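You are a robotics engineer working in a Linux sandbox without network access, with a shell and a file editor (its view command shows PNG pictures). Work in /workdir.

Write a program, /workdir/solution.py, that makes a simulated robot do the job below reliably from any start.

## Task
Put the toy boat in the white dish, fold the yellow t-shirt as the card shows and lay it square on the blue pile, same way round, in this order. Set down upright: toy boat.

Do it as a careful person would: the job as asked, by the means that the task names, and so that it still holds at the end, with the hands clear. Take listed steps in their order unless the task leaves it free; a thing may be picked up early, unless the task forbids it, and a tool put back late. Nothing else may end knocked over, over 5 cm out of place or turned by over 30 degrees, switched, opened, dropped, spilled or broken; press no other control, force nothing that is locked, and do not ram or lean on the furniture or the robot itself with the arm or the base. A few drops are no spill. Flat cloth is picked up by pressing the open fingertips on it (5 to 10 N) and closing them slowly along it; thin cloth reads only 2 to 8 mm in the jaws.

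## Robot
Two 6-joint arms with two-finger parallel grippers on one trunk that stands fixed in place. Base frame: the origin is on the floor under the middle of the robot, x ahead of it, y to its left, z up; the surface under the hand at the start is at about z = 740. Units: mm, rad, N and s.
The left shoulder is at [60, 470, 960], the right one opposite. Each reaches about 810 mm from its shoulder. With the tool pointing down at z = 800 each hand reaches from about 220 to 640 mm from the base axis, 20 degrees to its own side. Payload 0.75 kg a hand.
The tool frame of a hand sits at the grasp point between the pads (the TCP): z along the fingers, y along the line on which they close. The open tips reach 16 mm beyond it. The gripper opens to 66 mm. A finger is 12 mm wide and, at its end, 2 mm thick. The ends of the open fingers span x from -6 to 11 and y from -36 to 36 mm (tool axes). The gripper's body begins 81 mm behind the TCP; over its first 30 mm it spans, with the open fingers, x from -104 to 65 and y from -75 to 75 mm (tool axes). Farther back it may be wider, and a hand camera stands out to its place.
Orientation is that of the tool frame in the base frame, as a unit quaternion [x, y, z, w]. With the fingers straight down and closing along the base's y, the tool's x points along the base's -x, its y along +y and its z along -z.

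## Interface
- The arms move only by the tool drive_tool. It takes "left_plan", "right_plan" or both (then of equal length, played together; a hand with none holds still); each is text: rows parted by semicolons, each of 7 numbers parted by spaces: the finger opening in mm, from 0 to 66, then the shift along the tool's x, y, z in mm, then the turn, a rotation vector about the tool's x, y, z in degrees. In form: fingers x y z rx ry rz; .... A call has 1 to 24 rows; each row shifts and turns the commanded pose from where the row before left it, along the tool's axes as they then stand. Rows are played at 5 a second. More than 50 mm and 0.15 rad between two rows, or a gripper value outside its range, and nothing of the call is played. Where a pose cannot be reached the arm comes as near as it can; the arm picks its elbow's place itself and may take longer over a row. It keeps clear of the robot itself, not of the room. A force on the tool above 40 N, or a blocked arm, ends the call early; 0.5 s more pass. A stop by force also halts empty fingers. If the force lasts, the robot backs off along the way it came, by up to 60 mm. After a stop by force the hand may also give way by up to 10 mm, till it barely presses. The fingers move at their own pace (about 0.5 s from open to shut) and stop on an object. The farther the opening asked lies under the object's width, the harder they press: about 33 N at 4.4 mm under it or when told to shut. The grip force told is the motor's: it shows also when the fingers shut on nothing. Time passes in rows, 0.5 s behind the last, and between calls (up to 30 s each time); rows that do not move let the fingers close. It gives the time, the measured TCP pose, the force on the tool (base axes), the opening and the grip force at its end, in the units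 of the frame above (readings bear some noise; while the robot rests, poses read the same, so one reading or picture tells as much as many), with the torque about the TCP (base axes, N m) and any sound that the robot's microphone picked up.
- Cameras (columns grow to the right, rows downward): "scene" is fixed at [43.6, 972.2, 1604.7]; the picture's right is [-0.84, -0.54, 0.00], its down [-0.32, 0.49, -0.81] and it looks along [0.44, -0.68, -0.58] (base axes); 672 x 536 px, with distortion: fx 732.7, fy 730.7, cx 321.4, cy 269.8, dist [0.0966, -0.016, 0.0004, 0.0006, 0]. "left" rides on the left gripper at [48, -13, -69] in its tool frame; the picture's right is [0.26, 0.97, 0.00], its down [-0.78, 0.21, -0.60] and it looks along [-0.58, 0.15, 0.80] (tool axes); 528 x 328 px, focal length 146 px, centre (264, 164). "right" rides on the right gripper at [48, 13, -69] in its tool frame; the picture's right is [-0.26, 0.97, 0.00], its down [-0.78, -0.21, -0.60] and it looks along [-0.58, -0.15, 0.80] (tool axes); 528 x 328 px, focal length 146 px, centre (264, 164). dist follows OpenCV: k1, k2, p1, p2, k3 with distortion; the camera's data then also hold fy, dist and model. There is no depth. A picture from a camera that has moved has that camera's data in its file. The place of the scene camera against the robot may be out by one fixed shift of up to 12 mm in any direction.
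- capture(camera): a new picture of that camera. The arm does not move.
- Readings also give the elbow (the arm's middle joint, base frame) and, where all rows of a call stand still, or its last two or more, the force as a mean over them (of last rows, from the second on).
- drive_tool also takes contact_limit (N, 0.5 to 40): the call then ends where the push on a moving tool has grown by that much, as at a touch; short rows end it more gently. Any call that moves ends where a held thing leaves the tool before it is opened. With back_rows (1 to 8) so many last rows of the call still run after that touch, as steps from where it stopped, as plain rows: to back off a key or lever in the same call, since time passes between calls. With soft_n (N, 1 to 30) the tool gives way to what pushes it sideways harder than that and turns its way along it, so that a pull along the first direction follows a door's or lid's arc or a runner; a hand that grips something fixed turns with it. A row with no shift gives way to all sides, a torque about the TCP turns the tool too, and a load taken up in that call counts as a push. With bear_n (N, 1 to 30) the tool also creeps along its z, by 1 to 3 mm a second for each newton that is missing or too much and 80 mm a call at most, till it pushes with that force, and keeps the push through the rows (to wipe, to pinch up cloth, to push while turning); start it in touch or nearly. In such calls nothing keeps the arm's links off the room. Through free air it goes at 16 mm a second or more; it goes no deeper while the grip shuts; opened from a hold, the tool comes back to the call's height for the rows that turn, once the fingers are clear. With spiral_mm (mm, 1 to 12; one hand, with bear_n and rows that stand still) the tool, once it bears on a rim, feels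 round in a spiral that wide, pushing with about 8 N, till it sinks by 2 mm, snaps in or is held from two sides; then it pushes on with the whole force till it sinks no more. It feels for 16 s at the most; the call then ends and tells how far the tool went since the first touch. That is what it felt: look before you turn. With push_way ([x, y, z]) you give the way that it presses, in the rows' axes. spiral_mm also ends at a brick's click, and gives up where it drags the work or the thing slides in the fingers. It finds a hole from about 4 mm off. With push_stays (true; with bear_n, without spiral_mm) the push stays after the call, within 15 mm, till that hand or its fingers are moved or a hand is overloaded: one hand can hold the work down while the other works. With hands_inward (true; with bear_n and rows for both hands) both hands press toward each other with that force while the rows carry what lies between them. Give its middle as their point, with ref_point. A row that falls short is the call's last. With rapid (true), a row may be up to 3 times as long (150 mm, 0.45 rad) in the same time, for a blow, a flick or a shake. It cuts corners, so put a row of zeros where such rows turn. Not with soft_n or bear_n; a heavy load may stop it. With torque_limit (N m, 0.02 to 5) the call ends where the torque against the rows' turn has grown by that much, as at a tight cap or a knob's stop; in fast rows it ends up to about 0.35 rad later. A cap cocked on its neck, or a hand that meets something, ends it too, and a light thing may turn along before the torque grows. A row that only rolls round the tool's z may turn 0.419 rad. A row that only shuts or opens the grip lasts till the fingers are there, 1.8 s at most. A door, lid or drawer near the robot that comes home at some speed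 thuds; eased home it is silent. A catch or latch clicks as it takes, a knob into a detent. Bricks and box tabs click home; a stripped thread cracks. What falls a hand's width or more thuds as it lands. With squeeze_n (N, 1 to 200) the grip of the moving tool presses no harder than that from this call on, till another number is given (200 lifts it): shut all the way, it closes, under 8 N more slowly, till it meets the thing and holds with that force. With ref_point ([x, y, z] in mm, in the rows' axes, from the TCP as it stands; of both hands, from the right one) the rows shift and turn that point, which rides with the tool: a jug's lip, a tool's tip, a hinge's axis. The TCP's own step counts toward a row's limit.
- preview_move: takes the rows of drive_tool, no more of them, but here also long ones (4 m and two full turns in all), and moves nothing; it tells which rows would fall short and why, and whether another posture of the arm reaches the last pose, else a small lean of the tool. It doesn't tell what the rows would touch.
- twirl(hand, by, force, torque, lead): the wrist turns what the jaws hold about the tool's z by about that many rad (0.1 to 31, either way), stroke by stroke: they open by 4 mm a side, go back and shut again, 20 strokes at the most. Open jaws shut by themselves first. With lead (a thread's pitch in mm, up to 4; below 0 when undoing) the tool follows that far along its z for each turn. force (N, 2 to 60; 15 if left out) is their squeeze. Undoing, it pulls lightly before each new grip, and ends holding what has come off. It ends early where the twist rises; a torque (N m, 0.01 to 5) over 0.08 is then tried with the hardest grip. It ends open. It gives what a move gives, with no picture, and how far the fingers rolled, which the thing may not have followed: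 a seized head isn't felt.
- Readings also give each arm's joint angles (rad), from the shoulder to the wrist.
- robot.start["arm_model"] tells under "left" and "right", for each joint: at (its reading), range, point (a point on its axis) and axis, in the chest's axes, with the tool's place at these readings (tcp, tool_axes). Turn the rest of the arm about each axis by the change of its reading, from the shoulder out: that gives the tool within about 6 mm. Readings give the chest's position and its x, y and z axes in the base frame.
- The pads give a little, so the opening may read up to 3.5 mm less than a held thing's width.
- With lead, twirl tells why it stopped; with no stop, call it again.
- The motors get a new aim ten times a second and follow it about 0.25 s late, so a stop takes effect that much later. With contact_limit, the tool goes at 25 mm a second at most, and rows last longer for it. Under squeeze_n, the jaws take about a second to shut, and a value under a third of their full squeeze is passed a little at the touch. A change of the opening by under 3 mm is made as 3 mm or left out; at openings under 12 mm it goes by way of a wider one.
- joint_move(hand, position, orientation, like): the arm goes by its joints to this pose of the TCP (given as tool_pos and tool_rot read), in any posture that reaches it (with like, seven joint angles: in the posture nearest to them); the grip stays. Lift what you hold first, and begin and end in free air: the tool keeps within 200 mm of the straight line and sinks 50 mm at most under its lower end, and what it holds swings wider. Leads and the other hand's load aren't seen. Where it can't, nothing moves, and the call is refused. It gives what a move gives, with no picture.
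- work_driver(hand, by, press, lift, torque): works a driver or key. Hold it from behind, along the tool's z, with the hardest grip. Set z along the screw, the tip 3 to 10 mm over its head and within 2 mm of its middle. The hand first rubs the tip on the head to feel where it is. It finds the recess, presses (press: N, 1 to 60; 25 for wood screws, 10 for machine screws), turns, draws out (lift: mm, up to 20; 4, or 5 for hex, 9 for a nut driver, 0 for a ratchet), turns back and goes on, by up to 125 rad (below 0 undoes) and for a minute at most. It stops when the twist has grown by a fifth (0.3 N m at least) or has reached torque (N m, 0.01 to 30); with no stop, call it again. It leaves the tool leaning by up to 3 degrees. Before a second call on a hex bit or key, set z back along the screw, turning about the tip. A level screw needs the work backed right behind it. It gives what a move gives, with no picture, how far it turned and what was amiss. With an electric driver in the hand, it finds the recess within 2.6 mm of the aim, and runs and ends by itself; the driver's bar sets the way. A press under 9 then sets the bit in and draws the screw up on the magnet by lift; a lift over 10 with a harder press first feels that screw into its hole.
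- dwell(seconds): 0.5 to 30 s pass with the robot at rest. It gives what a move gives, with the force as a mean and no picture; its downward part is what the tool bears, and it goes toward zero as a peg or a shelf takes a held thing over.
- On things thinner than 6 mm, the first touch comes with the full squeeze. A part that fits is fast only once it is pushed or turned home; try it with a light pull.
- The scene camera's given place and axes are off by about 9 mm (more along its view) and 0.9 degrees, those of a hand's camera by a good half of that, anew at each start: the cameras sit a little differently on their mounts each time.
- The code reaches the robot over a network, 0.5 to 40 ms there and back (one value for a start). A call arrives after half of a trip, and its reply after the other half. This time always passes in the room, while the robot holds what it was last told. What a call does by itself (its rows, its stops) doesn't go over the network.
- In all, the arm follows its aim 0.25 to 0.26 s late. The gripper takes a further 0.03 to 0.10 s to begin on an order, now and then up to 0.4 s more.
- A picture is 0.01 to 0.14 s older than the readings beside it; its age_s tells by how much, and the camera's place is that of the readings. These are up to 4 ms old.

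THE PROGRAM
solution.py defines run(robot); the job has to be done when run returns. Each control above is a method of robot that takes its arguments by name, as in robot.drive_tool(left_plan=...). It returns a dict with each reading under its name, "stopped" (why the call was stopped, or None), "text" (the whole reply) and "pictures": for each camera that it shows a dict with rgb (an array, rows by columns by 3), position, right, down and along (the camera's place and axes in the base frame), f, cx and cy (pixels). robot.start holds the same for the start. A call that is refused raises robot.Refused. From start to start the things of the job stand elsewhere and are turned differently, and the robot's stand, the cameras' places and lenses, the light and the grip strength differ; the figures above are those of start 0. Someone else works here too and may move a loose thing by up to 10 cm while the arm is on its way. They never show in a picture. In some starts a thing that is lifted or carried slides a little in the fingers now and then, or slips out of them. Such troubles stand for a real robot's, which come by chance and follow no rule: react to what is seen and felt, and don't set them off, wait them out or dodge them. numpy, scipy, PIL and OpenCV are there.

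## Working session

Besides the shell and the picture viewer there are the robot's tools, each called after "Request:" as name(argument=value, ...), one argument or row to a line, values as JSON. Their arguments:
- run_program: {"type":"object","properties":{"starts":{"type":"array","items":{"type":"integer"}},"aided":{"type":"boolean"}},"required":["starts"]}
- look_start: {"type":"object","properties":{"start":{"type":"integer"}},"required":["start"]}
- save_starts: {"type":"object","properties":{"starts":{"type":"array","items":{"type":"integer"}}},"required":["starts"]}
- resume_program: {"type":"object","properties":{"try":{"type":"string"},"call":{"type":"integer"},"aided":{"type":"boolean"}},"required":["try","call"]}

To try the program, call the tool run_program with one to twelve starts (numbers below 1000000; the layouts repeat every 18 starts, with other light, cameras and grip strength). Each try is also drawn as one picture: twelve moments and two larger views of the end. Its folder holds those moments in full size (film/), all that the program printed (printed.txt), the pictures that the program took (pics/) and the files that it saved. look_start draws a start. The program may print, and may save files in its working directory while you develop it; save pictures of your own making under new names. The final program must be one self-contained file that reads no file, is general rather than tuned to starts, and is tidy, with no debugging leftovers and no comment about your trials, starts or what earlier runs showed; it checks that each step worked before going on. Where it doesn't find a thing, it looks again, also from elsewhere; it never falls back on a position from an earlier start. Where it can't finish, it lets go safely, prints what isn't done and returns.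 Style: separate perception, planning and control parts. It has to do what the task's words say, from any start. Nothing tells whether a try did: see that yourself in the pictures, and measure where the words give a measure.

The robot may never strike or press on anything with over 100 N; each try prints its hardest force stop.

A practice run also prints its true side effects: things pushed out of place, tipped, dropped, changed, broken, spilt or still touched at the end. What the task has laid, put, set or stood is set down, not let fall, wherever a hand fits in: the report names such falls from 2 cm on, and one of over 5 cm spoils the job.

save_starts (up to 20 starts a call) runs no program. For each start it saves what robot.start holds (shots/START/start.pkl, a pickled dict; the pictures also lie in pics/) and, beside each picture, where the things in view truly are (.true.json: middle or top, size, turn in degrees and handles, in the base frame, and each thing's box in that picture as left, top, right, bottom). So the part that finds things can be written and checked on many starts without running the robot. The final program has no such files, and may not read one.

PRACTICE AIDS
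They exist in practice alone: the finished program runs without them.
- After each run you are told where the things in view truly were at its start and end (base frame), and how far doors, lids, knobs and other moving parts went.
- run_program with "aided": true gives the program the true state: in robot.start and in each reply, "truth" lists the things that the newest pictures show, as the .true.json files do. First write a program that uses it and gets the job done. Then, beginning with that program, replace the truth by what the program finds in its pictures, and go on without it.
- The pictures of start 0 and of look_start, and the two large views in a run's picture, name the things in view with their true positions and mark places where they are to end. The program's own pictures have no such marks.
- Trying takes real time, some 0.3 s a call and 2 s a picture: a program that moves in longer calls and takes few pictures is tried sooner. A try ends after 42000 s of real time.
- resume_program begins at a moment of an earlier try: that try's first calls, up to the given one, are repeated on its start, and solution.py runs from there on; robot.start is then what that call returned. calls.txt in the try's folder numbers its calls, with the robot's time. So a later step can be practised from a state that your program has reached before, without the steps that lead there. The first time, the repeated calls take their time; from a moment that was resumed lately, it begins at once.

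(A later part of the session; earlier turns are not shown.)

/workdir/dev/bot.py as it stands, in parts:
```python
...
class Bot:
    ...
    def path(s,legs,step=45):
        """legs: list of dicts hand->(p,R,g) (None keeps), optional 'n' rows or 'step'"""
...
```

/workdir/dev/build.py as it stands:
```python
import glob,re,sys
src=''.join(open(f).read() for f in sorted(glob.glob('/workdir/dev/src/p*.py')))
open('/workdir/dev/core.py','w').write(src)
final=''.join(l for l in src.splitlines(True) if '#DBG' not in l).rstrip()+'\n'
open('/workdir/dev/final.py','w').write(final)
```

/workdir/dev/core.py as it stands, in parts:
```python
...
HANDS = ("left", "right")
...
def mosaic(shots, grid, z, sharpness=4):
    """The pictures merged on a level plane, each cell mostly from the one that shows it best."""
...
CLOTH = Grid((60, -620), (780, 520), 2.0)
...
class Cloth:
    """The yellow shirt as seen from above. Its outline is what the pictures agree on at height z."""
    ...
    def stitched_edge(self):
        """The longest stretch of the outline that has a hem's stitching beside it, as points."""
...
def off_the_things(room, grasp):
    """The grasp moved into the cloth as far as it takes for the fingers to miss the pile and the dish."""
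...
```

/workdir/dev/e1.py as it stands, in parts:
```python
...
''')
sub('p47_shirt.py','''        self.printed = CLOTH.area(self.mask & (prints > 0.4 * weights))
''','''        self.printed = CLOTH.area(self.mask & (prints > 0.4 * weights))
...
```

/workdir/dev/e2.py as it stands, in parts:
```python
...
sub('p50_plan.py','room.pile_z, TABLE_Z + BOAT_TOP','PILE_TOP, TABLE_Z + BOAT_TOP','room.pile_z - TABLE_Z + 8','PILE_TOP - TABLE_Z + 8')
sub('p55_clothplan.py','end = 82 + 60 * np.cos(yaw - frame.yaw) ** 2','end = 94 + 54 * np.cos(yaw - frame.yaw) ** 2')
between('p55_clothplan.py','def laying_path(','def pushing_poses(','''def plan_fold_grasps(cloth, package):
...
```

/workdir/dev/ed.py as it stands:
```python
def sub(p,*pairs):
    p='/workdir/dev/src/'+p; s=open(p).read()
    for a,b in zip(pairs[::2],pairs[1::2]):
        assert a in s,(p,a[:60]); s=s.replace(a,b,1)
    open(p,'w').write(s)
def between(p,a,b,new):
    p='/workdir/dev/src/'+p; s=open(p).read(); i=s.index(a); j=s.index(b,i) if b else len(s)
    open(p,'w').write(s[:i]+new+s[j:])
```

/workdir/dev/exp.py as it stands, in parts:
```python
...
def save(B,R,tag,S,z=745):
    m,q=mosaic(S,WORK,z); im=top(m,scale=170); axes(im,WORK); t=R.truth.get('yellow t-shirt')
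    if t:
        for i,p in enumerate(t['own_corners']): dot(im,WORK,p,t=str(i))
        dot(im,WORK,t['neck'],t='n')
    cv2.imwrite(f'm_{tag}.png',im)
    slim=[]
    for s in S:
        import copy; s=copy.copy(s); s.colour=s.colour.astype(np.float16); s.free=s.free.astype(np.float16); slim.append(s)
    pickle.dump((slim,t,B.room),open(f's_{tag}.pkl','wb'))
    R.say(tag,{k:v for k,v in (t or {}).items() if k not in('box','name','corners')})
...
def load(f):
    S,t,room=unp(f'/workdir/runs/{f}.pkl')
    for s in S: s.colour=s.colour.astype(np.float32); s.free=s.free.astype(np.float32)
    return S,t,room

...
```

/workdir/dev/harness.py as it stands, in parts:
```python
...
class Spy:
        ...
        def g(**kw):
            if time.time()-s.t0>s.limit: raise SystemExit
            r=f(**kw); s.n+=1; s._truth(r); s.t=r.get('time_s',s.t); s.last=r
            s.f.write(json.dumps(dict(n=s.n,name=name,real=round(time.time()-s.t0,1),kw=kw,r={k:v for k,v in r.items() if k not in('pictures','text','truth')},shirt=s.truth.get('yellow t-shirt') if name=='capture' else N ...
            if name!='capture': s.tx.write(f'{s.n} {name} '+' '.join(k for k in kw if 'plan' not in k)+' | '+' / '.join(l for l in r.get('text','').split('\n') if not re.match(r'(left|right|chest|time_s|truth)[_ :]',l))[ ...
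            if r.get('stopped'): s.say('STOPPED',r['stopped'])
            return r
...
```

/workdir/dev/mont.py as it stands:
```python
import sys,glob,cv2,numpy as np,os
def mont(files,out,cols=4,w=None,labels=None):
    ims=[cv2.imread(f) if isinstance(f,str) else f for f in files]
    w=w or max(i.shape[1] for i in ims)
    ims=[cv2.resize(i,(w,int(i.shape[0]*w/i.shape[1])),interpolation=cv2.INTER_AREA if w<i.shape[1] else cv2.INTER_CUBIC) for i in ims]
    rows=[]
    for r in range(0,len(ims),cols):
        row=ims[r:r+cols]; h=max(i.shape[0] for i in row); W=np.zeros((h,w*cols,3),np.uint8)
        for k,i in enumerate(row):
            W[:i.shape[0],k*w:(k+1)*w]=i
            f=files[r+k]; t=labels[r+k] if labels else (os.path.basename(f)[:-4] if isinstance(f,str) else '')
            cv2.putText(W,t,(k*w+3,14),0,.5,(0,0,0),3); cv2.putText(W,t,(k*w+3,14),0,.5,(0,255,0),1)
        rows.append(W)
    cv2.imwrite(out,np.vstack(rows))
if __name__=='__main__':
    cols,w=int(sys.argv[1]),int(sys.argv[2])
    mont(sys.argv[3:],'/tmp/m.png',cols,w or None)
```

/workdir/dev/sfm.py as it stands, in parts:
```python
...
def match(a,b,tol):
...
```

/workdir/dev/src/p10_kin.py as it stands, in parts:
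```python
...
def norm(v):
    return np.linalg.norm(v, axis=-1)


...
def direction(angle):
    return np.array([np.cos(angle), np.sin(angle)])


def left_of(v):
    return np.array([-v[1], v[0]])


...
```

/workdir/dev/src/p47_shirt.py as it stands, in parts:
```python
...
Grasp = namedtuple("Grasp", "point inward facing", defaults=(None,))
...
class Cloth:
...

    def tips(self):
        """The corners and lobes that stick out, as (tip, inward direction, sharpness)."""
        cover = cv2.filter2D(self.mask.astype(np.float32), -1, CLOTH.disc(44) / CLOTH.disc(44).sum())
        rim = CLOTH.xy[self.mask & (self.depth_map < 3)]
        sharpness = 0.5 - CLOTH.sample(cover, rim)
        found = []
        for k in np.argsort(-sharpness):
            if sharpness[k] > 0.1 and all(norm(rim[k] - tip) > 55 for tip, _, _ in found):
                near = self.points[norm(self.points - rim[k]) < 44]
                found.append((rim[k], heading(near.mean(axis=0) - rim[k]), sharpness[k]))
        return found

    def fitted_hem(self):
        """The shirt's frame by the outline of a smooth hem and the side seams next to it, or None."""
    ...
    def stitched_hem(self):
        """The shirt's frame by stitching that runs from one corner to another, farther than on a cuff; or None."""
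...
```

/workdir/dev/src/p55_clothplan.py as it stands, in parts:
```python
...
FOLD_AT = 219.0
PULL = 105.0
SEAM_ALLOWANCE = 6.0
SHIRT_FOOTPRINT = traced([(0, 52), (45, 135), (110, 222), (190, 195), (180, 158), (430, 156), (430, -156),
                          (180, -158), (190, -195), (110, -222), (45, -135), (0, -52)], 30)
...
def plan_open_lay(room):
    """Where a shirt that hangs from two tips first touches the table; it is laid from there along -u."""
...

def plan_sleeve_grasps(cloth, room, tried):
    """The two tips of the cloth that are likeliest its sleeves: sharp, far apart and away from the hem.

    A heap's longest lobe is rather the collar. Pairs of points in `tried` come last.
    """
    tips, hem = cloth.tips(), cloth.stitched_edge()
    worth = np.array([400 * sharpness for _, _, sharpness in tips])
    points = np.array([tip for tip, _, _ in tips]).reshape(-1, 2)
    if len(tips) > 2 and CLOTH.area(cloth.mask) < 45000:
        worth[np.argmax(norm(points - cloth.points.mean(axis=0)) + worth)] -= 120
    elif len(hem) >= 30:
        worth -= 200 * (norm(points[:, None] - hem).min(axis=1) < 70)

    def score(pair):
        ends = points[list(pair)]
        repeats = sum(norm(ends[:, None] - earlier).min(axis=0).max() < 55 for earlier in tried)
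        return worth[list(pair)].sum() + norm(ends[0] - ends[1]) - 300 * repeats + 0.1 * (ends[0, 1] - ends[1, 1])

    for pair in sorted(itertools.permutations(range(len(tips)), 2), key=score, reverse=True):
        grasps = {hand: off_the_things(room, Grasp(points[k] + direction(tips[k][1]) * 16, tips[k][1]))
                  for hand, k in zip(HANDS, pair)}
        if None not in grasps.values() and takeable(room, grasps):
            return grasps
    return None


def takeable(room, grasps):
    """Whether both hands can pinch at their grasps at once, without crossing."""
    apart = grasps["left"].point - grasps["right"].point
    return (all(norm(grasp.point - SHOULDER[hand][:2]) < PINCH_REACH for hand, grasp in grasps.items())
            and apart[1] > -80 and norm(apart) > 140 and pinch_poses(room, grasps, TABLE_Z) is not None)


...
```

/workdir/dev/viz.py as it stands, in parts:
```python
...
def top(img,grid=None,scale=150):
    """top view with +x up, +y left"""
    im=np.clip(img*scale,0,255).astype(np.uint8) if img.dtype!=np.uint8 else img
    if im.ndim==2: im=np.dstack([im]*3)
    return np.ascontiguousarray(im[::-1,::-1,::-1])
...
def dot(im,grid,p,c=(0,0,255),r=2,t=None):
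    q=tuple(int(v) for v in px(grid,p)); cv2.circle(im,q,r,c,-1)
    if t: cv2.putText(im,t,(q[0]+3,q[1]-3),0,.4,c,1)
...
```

View /tmp/m.png

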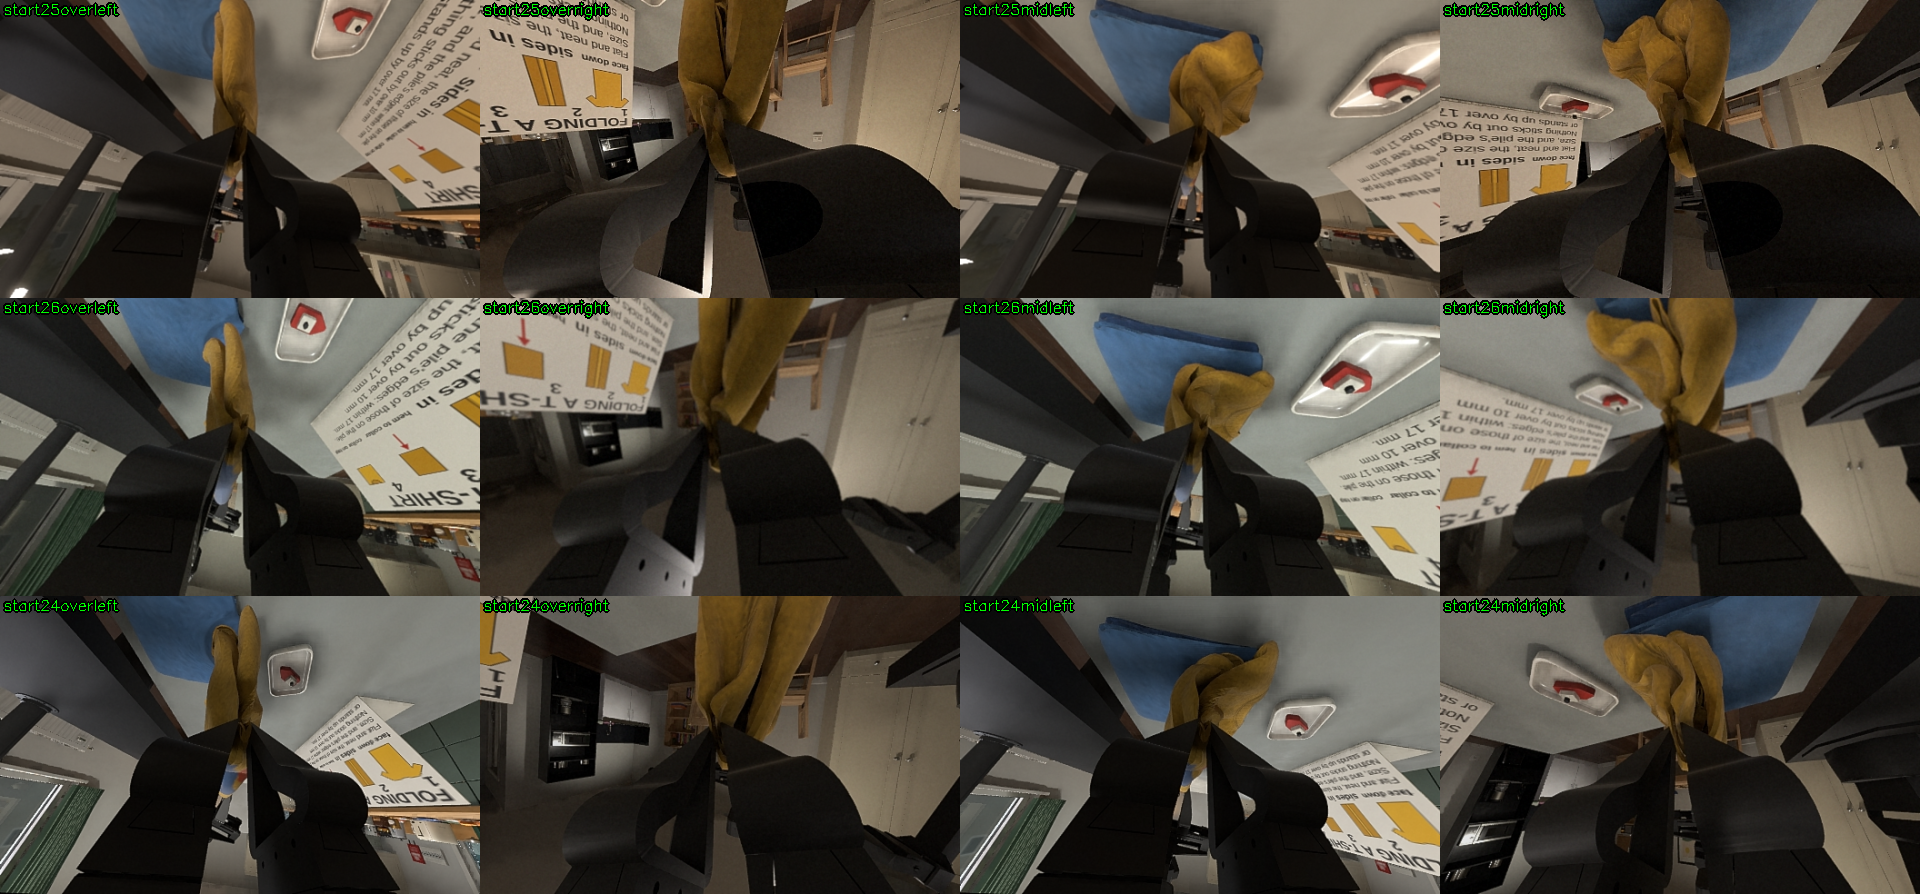

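```bash
cd /workdir/dev; cp -r src src_030; cat > t31.py <<'E'
"""cache Cloth for all tips/hem states"""
from exp import *
import glob,re,ast
out=pickle.load(open('states.pkl','rb')) if os.path.exists('states.pkl') else {}
for d in sorted(glob.glob('../runs/02[89]_*')+glob.glob('../runs/0[3-9]*_*')):
    if not os.path.exists(d+'/out.txt'): continue
    prev=None; run=os.path.basename(d)
    for l in open(d+'/out.txt'):
        m=re.match(r'\[\d+ t=.*?\] (\d\d)?(tips|hem|flat|stretch) (\[\[.*?\]\]) (\[.*?\])(.*)',l)
        if l.startswith('Looking') or l.startswith('Folding'): prev='mishap'
        if not m: continue
        if m[2]=='stretch':
            tips=[np.array(x.split(),float) for x in re.findall(r'\[([^\],]*)\]',m[5])[:2]]; prev=norm(tips[0]-tips[1])
        elif not m[1]: prev='laid'
        else:
            key=f'{run}/s_{m[1]}{m[2]}'
            if key not in out:
                S,t,room=load(key); cl=Cloth(S,room,745.); pic=np.clip(mosaic(S,CLOTH,745.)[0]*170,0,255).astype(np.uint8); del cl.shots
                out[key]=(cl,t,room,prev,pic)
pickle.dump(out,open('states.pkl','wb')); print(len(out))
E
time python3 t31.py
cat > t32.py <<'E'
from exp import *
from mont import mont
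D=pickle.load(open('states.pkl','rb')); ims=[];ns=[]
for k,(cl,t,room,prev,pic) in D.items():
    if k.endswith('flat') or (sys.argv[1]=='first')!=(prev is None): continue
    K=np.array(t['own_corners'])
    if k.endswith('hem') and norm(K[0]-K[1])>290: continue
    im=top(pic/170.,scale=170)
    for p in cl.stitched_edge(): dot(im,CLOTH,p,(0,150,0),1)
    for p,_,s in cl.tips(): dot(im,CLOTH,p,(255,0,0),2)
    for i,p in enumerate(K): dot(im,CLOTH,p,r=1,t='HHSS'[i])
    dot(im,CLOTH,t['neck'],r=1,t='n')
    ims.append(im[50:310,170:520]); ns.append(k[1:].replace('_start','s').replace('/s_',' ')+' '+str(prev)[:3])
mont(ims,'/tmp/m.png',7,285,ns); print(len(ims))
E
python3 t32.py later; cat viz.py
```

```text
141
47
from core import *
def top(img,grid=None,scale=150):
    """top view with +x up, +y left"""
    im=np.clip(img*scale,0,255).astype(np.uint8) if img.dtype!=np.uint8 else img
    if im.ndim==2: im=np.dstack([im]*3)
    return np.ascontiguousarray(im[::-1,::-1,::-1])
def px(grid,p):
    i=(np.asarray(p,float)[...,:2]-grid.low)/grid.cell
    return np.round(np.stack([grid.shape[1]-1-i[...,1],grid.shape[0]-1-i[...,0]],-1)).astype(np.int32)
def poly(im,grid,pts,c=(0,255,0),closed=True): cv2.polylines(im,[px(grid,pts)],closed,c,1,cv2.LINE_AA)
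def dot(im,grid,p,c=(0,0,255),r=2,t=None):
    q=tuple(int(v) for v in px(grid,p)); cv2.circle(im,q,r,c,-1)
    if t: cv2.putText(im,t,(q[0]+3,q[1]-3),0,.4,c,1)
def box(t): return np.array(t['centre'][:2])+turned(np.array([[1,1],[1,-1],[-1,-1],[-1,1]])*np.array(t['size'][:2])/2,np.radians(t['yaw']))
def axes(im,grid,step=100):
    hi=grid.xy[-1,-1]
    for x in np.arange(np.ceil(grid.low[0]/step)*step,hi[0],step):
        for y in np.arange(np.ceil(grid.low[1]/step)*step,hi[1],step): dot(im,grid,(x,y),(255,255,255) if y else (0,0,0),1)
real	1m8.603s
user	0m58.054s
sys	0m9.550s
```

View /tmp/m.png

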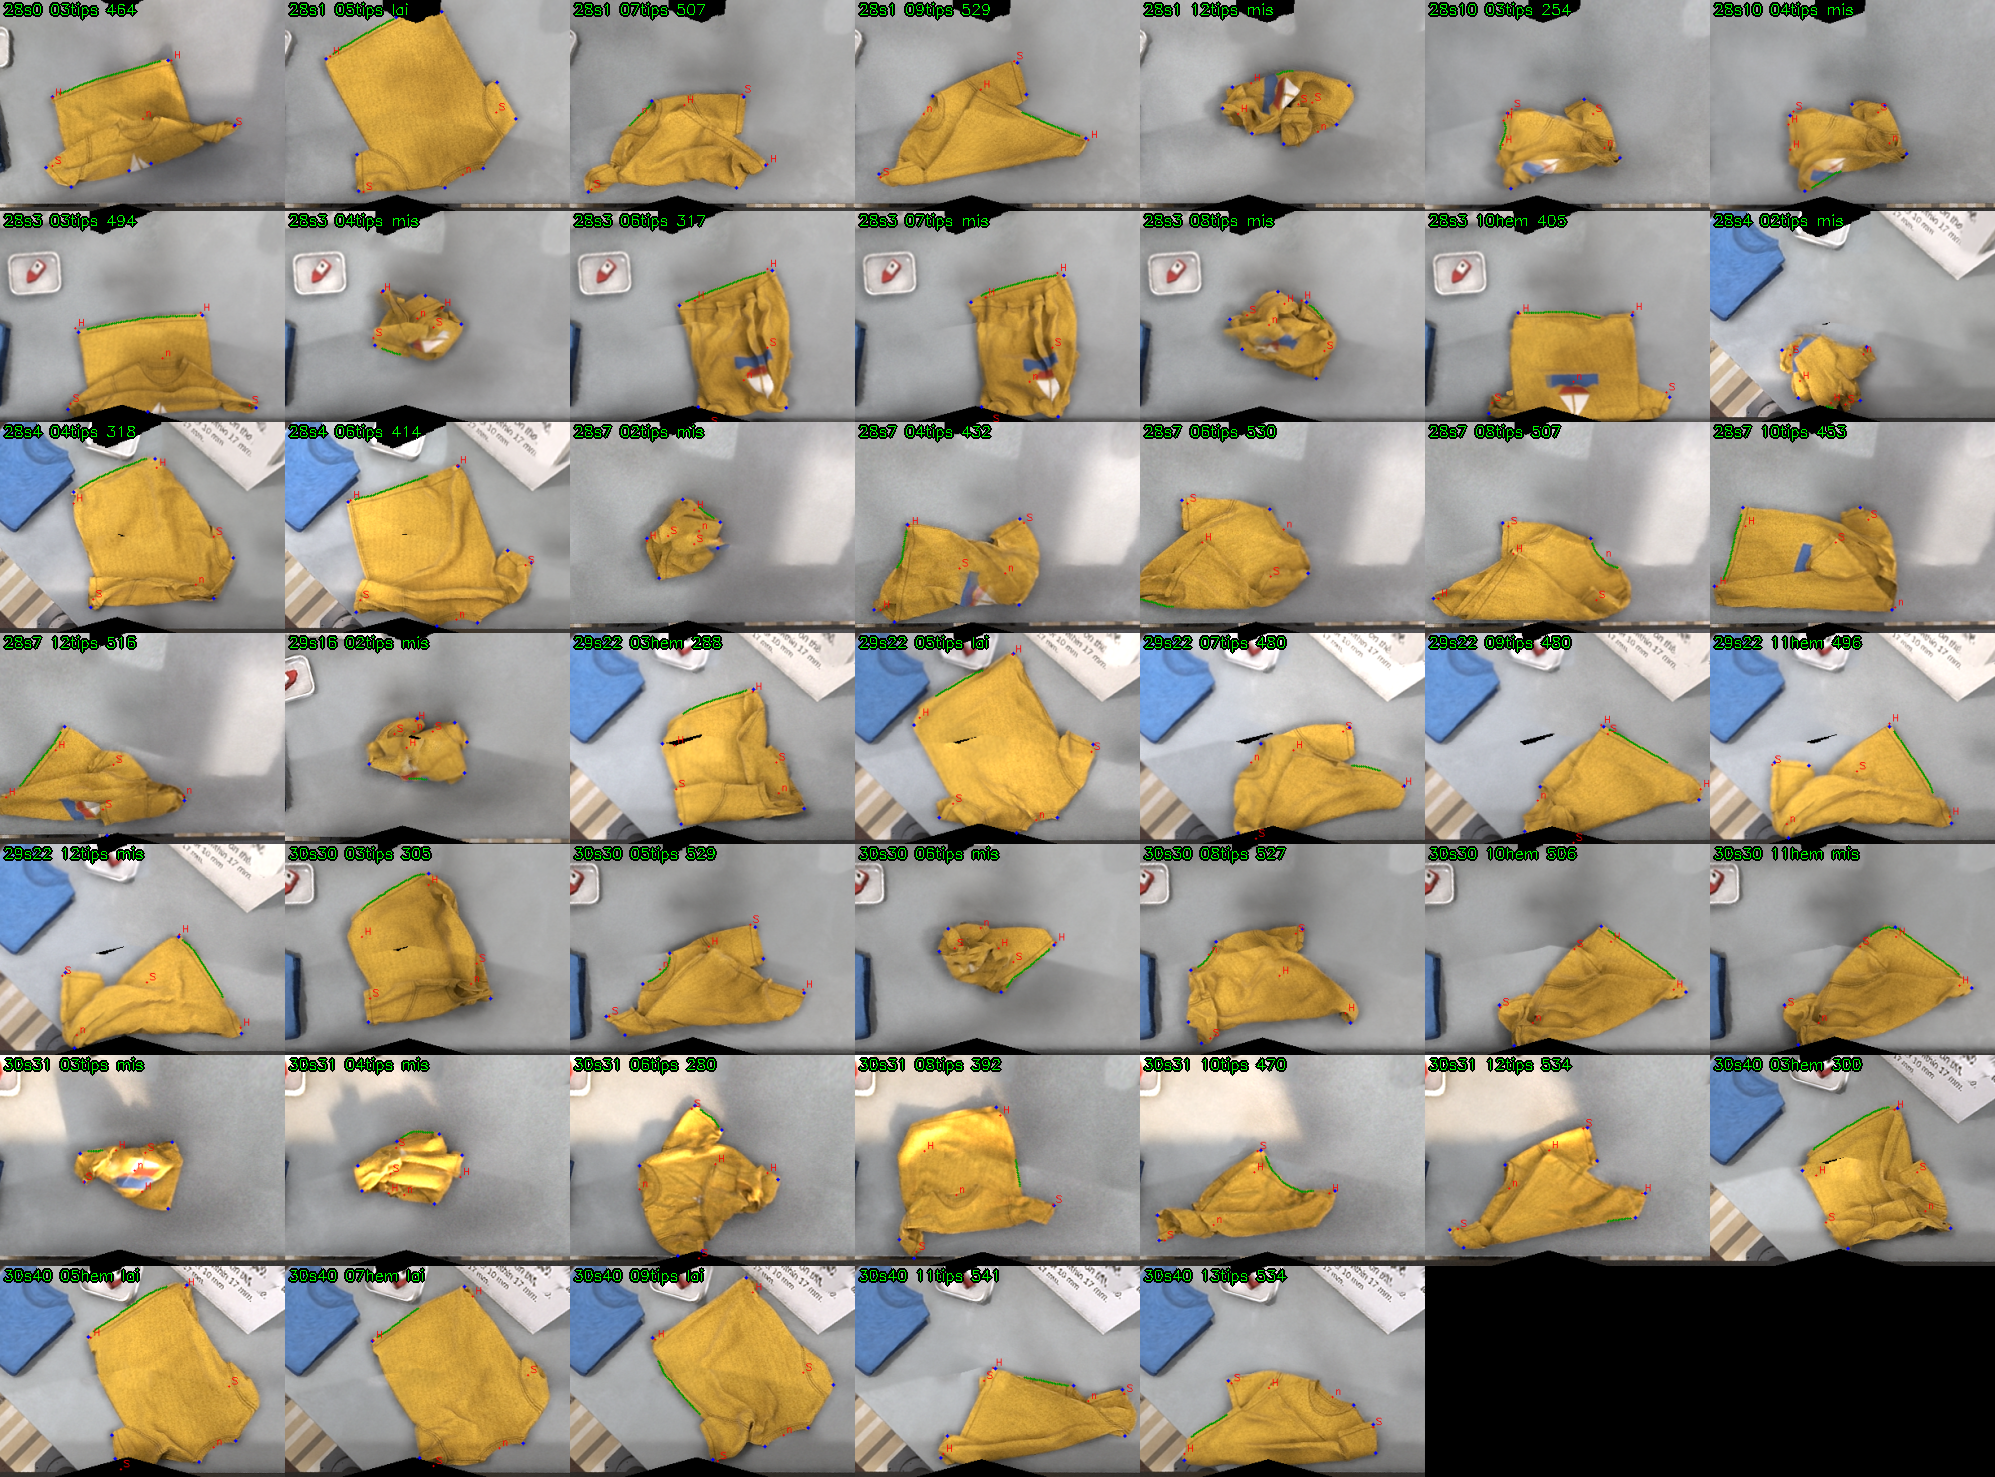

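```bash
cd /workdir/dev; cat > /tmp/e.py <<'E'
import sys; sys.path.insert(0,'/workdir/dev')
from ed import *
between('p55_clothplan.py','def plan_sleeve_grasps','def takeable','''def plan_sleeve_grasps(cloth, room, outward, luck):
    """The two tips of the cloth that are likeliest its sleeves: sharp, far apart and away from the hem.

    A heap's longest lobe is rather the collar. Laid down, a shirt has what hung lowest farthest `outward`:
    the hem if it lies open, a sleeve if it lies doubled. `luck` varies the choice.
    """
    tips, hem, area = cloth.tips(0.06), cloth.stitched_edge(), CLOTH.area(cloth.mask)
    worth = np.array([400 * sharpness + luck() for _, _, sharpness in tips])
    points = np.array([tip for tip, _, _ in tips]).reshape(-1, 2)
    behind = (cloth.points @ outward).max() - points @ outward
    if area > OPEN_AREA:
        worth -= np.interp(behind, [130, 220], [300, 0])
    elif area > HEAP_AREA:
        worth += np.interp(behind, [30, 110], [330, 0])
    elif len(tips) > 2:
        worth[np.argmax(norm(points - cloth.points.mean(axis=0)) + worth)] -= 120
    if area > HEAP_AREA and len(hem) >= 40:
        worth -= 120 * (norm(points[:, None] - hem).min(axis=1) < 70)

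    def score(pair):
        left, right = points[list(pair)]
        return worth[list(pair)].sum() + norm(left - right) + 0.1 * (left - right)[1]

    for pair in sorted(itertools.permutations(range(len(tips)), 2), key=score, reverse=True):
        grasps = {hand: off_the_things(room, Grasp(points[k] + direction(tips[k][1]) * 16, tips[k][1]))
                  for hand, k in zip(HANDS, pair)}
        if None not in grasps.values() and takeable(room, grasps):
            return grasps
    return None


''')
sub('p55_clothplan.py','PULL = 105.0\n','PULL = 105.0\nHEAP_AREA, OPEN_AREA = 45000.0, 90000.0\n')
sub('p47_shirt.py','def tips(self):','def tips(self, least=0.1):','if sharpness[k] > 0.1 and','if sharpness[k] > least and')
E
python3 /tmp/e.py; python3 build.py
cat > t33.py <<'E'
from exp import *
from mont import mont
import io,contextlib
D=pickle.load(open('states.pkl','rb')); ims=[];ns=[]
for k,(cl,t,room,prev,pic) in D.items():
    if k.endswith('flat') or (sys.argv[1]=='first')!=(prev is None): continue
    K=np.array(t['own_corners']+[t['neck']])[:,:2]
    if k.endswith('hem') and norm(K[0]-K[1])>290: continue
    with contextlib.redirect_stdout(io.StringIO()): g=plan_sleeve_grasps(cl,room,direction(0.5 if prev=='laid' else plan_open_lay(room).yaw),lambda:0)
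    im=top(pic/170.,scale=170); lab=''
    for p in cl.stitched_edge(): dot(im,CLOTH,p,(0,150,0),1)
    for p,_,s in cl.tips(0.06): dot(im,CLOTH,p,(255,0,0),2)
    for h in g or ():
        dot(im,CLOTH,g[h].point,(255,0,255),5); d=norm(K-g[h].point); lab+=' %s%d'%('HHSSN'[d.argmin()],d.min())
    for i,p in enumerate(K): dot(im,CLOTH,p,r=1,t='HHSSn'[i])
    ims.append(im[50:310,170:520]); ns.append(k[1:].replace('_start','s').replace('/s_',' ')[:9]+' %d'%(CLOTH.area(cl.mask)/1000)+lab); print(ns[-1],str(prev)[:3],'hem',int(norm(K[0]-K[1])),'F'*bool(cl.fitted_hem()),'S'*bool(cl.stitched_hem()))
mont(ims,'/tmp/m.png',7,285,ns)
E
python3 t33.py later
```

```text
28s0 03ti 79 H15 S10 464 hem 306  S
28s1 05ti 135 S13 S60 lai hem 291  
28s1 07ti 68 N47 S17 507 hem 250  
28s1 09ti 78 S11 S17 529 hem 293  
28s1 12ti 39 H41 S83 mis hem 81  
28s10 03t 42 H96 S29 254 hem 60  
28s10 04t 41 H96 S6 mis hem 62  
28s3 03ti 75 H27 H20 494 hem 310  S
28s3 04ti 24 S21 S53 mis hem 151  
28s3 06ti 74 H30 H19 317 hem 194  S
28s3 07ti 73 H27 H21 mis hem 186  S
28s3 08ti 33 N71 S60 mis hem 41  
28s3 10he 84 H12 H24 405 hem 278 F S
28s4 02ti 28 S8 S26 mis hem 94  
28s4 04ti 103 S9 S63 318 hem 219  S
28s4 06ti 116 S18 S0 414 hem 276  S
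28s7 02ti 23 H13 N41 mis hem 137  
28s7 04ti 66 H10 S14 432 hem 216  
28s7 06ti 84 S3 N55 530 hem 228  
28s7 08ti 77 S2 N54 507 hem 214  
28s7 10ti 95 H44 N19 453 hem 164  
28s7 12ti 62 H50 N17 516 hem 167  S
29s16 02t 29 S12 S114 mis hem 69  
29s22 03h 79 S76 H9 288 hem 233  S
29s22 05t 121 S30 S12 lai hem 275  
29s22 07t 73 N51 S5 480 hem 282  
29s22 09t 63 N54 S6 480 hem 292  
29s22 11h 70 S19 H23 496 hem 274  S
29s22 12t 72 S19 H12 mis hem 275  
30s30 03t 89 S47 H12 305 hem 208  
30s30 05t 70 N46 S18 529 hem 256  
30s30 06t 31 S22 H50 mis hem 139  
30s30 08t 72 N36 S4 527 hem 185  
30s30 10h 70 N36 H31 506 hem 194  S
30s30 11h 72 N38 H10 mis hem 198  S
30s31 03t 29 S17 S59 mis hem 118  
30s31 04t 30 H60 S98 mis hem 180  
30s31 06t 71 S59 S12 280 hem 128  
30s31 08t 87 H55 H17 392 hem 205  
30s31 10t 50 S13 S13 470 hem 189  
30s31 12t 69 S10 S12 534 hem 251  
30s40 03h 78 S15 H9 300 hem 250  S
30s40 05h 119 S38 S68 lai hem 264  S
30s40 07h 119 H14 N54 lai hem 266  
30s40 09t 114 H7 S63 lai hem 267 F 
30s40 11t 67 S16 S11 541 hem 244  
30s40 13t 75 S5 N49 534 hem 265  
```

View /tmp/m.png

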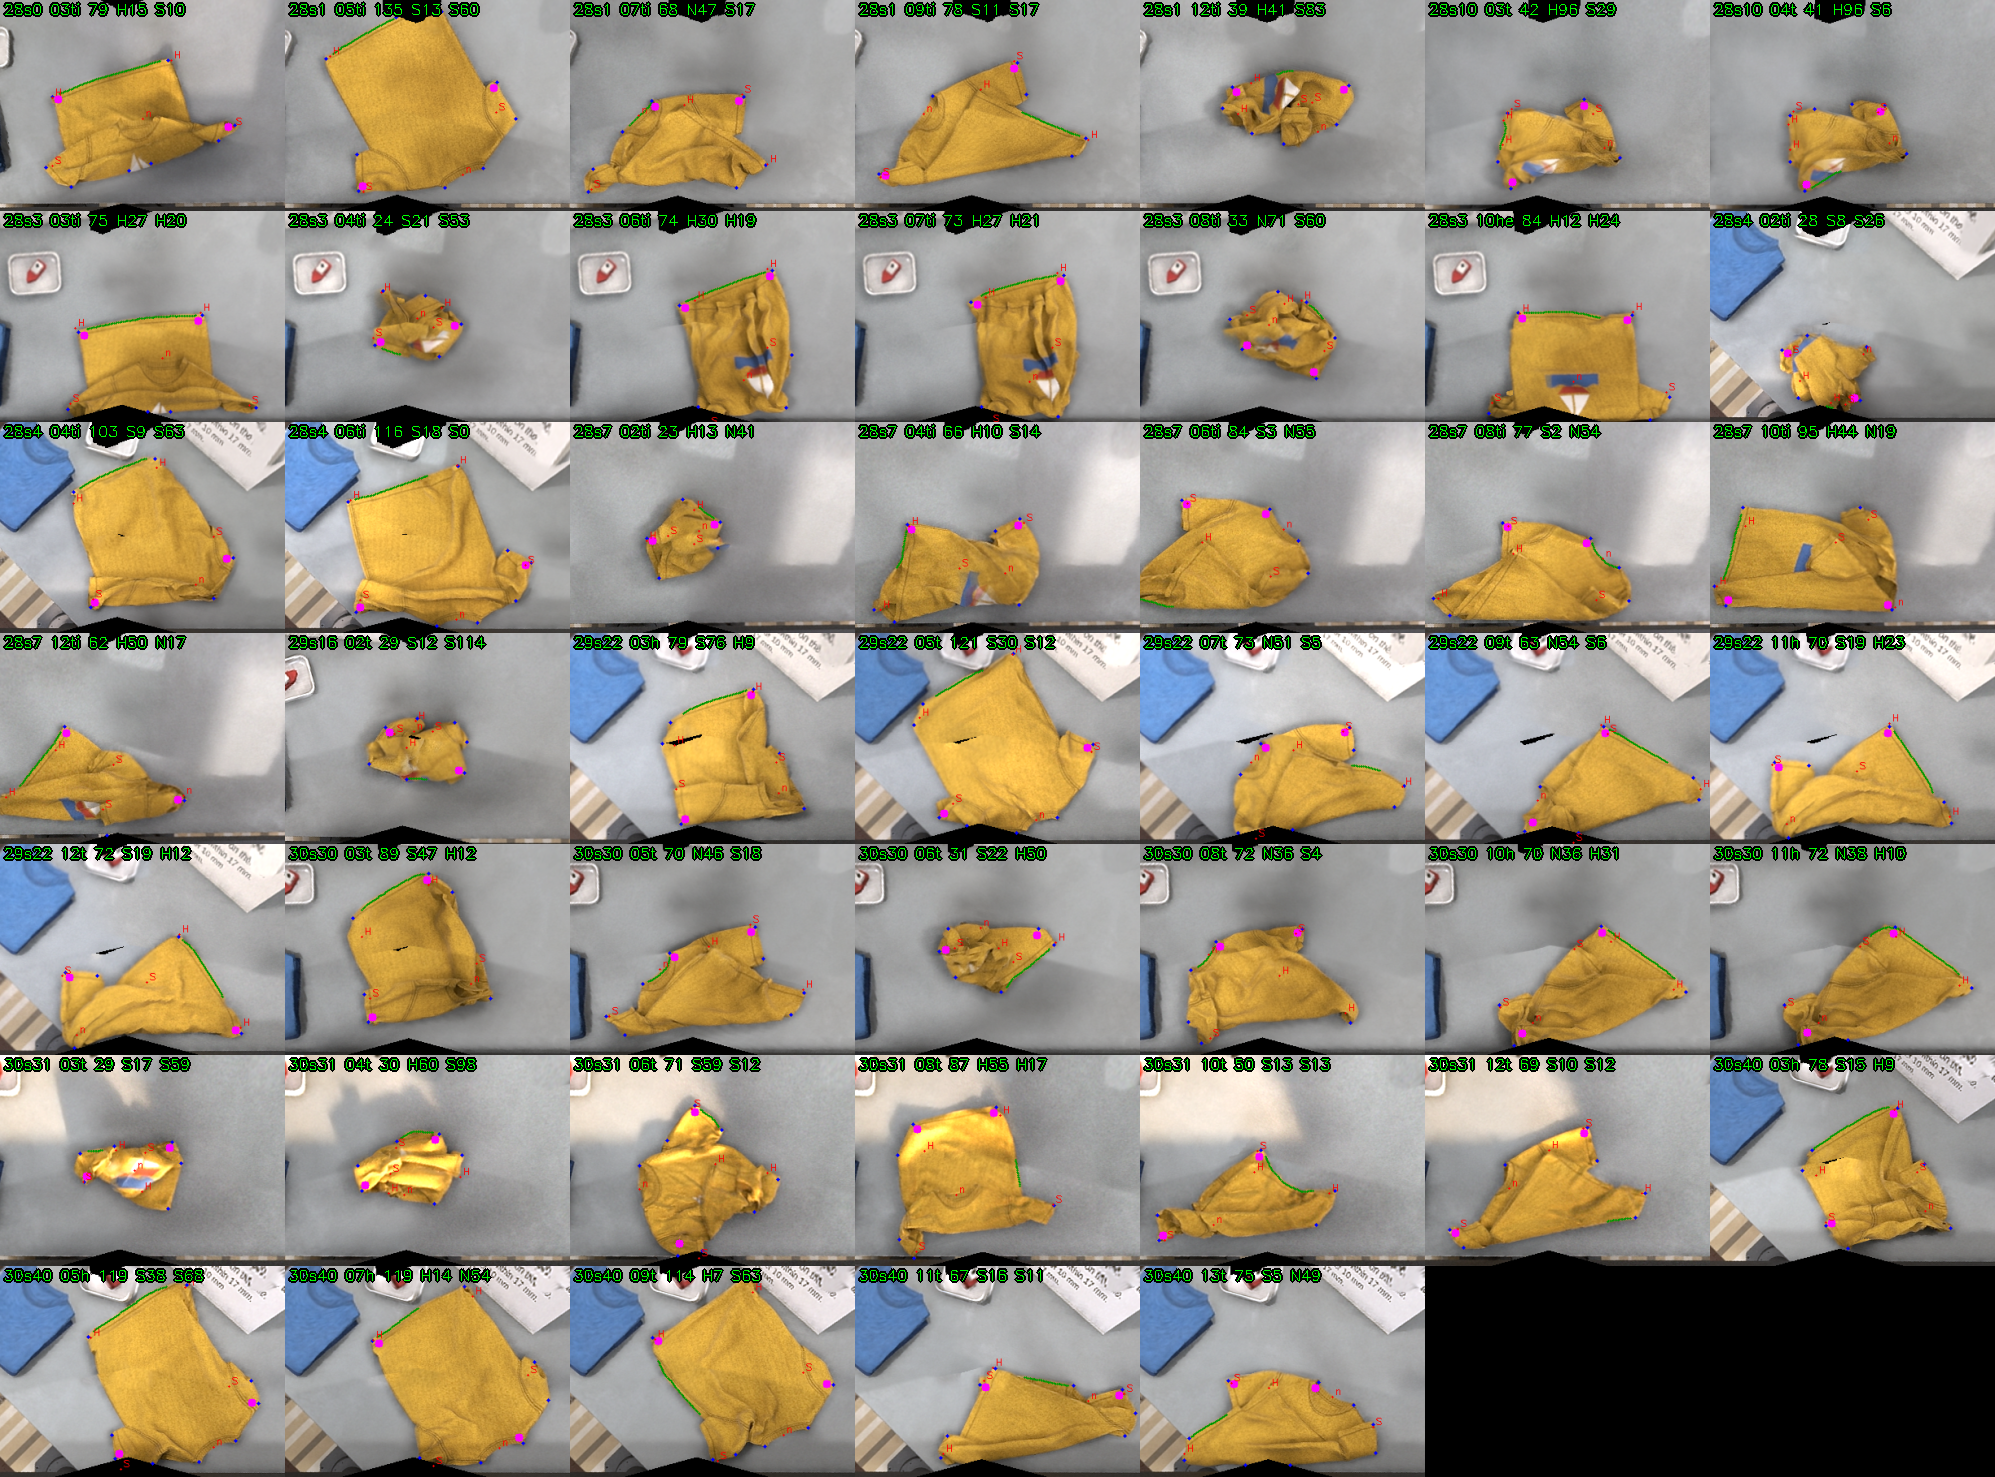

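```bash
cd /workdir/dev; cat > /tmp/e.py <<'E'
import sys; sys.path.insert(0,'/workdir/dev')
from ed import *
sub('p55_clothplan.py','''    behind = (cloth.points @ outward).max() - points @ outward
    if area > OPEN_AREA:
        worth -= np.interp(behind, [130, 220], [300, 0])
    elif area > HEAP_AREA:
        worth += np.interp(behind, [30, 110], [330, 0])
    elif len(tips) > 2:
        worth[np.argmax(norm(points - cloth.points.mean(axis=0)) + worth)] -= 120
    if area > HEAP_AREA and len(hem) >= 40:
        worth -= 120 * (norm(points[:, None] - hem).min(axis=1) < 70)
''','''    end = (cloth.points @ outward).max()
    broad = np.ptp(cloth.points[cloth.points @ outward > end - 60] @ left_of(outward)) > 165
    if len(tips) < 2:
        return None
    if area < HEAP_AREA:
        worth[np.argmax(norm(points - cloth.points.mean(axis=0)) + worth)] -= 120
    elif broad and (area > OPEN_AREA or np.sum(hem @ outward > end - 100) > 35):
        worth -= np.interp(end - points @ outward, [130, 220], [300, 0])
    else:
        worth[np.argmax(points @ outward + worth)] += 330
''','45000.0, 90000.0','45000.0, 86000.0')
E
python3 /tmp/e.py; python3 build.py; sed -i "s/'S'\*bool(cl.stitched_hem()))/'S'*bool(cl.stitched_hem()), hw(cl,room))/; s/^D=pickle/def hw(cl,room):\n    f=cl.fitted_hem() or cl.stitched_hem()\n    try: g=hem_grasps(cl,room,f,False); return int(norm(g['left'].point-g['right'].point))\n    except Exception: return ''\nD=pickle/; s/0.5 if prev/0.56 if prev/" t33.py; python3 t33.py later; cp /tmp/m.png /tmp/a.png;  python3 t33.py first
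```

```text
28s0 03ti 79 S57 S10 464 hem 306  S 276
28s1 05ti 135 S13 S60 lai hem 291   
28s1 07ti 68 N47 H19 507 hem 250   
28s1 09ti 78 S11 S17 529 hem 293   
28s1 12ti 39 H41 S83 mis hem 81   
28s10 03t 42 H96 S29 254 hem 60   
28s10 04t 41 H96 S6 mis hem 62   
28s3 03ti 75 H27 N105 494 hem 310  S 284
28s3 04ti 24 S21 S53 mis hem 151   
28s3 06ti 74 H30 N92 317 hem 194  S 222
28s3 07ti 73 H27 N69 mis hem 186  S 209
28s3 08ti 33 N71 S60 mis hem 41   
28s3 10he 84 S45 S19 405 hem 278 F S 262
28s4 02ti 28 S8 S26 mis hem 94   
28s4 04ti 103 S9 S63 318 hem 219  S 202
28s4 06ti 116 S18 S0 414 hem 276  S 269
28s7 02ti 23 H13 N41 mis hem 137   
28s7 04ti 66 H6 S14 432 hem 216   
28s7 06ti 84 S3 S77 530 hem 228   
28s7 08ti 77 S2 S66 507 hem 214   
28s7 10ti 95 H44 N19 453 hem 164   
28s7 12ti 62 H50 N17 516 hem 167  S 247
29s16 02t 29 S12 S114 mis hem 69   
29s22 03h 79 S76 N56 288 hem 233  S 226
29s22 05t 121 S30 S12 lai hem 275   
29s22 07t 73 S48 S5 480 hem 282   
29s22 09t 63 N54 H22 480 hem 292   
29s22 11h 70 N8 H23 496 hem 274  S 253
29s22 12t 72 N4 H22 mis hem 275   
30s30 03t 89 S47 N45 305 hem 208   
30s30 05t 70 S8 S18 529 hem 256   
30s30 06t 31 S22 H50 mis hem 139   
30s30 08t 72 S16 S4 527 hem 185   
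30s30 10h 70 N36 H31 506 hem 194  S 239
30s30 11h 72 N38 H13 mis hem 198  S 234
30s31 03t 29 S17 S59 mis hem 118   
30s31 04t 30 H60 S98 mis hem 180   
30s31 06t 71 S59 S12 280 hem 128   
30s31 08t 87 S22 S15 392 hem 205   
30s31 10t 50 S13 S13 470 hem 189   
30s31 12t 69 S10 S12 534 hem 251   
30s40 03h 78 S15 N58 300 hem 250  S 236
30s40 05h 119 S38 S68 lai hem 264  S 244
30s40 07h 119 H14 N54 lai hem 266   
30s40 09t 114 H7 S63 lai hem 267 F  264
30s40 11t 67 H6 H19 541 hem 244   
30s40 13t 75 S5 S55 534 hem 265   
28s0 01ti 27 S33 S6 Non hem 92   
28s1 01ti 26 S31 S9 Non hem 94   
28s10 01t 25 H28 N7 Non hem 91   
28s11 01t 27 S33 S9 Non hem 91   
28s2 01ti 26 S30 S10 Non hem 91   
28s3 01ti 26 S40 S7 Non hem 92   
28s4 01ti 27 S31 S12 Non hem 91   
28s5 01ti 26 S31 S11 Non hem 91   
28s6 01ti 26 S20 S16 Non hem 92   
28s7 01ti 27 S28 S17 Non hem 92   
28s8 01ti 27 S26 S20 Non hem 91   
28s9 01ti 27 S37 S11 Non hem 91   
29s12 01t 28 S33 S11 Non hem 92   
29s13 01t 27 S25 S9 Non hem 91   
29s15 01t 27 S29 S15 Non hem 92   
29s16 01t 27 S31 S0 Non hem 91   
29s17 01t 28 S29 S19 Non hem 91   
29s18 01t 26 S31 S4 Non hem 92   
29s19 01t 26 S32 S23 Non hem 92   
29s20 01t 25 S28 S5 Non hem 92   
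29s21 01t 27 S40 S8 Non hem 92   
29s22 01t 26 S29 N2 Non hem 91   
29s23 01t 26 S31 S1 Non hem 91   
30s24 01t 26 S20 S11 Non hem 92   
30s25 01t 27 S28 S17 Non hem 92   
30s26 01t 27 S26 S21 Non hem 91   
30s27 01t 28 S36 S8 Non hem 91   
30s28 01t 26 S34 S7 Non hem 91   
30s29 01t 27 S35 S5 Non hem 91   
30s30 01t 28 S33 N14 Non hem 92   
30s31 01t 27 S25 S8 Non hem 91   
30s32 01t 27 S32 S3 Non hem 92   
30s35 01t 27 S28 S16 Non hem 91   
30s39 01t 27 S37 S7 Non hem 92   
30s40 01t 27 S29 N4 Non hem 91   
```

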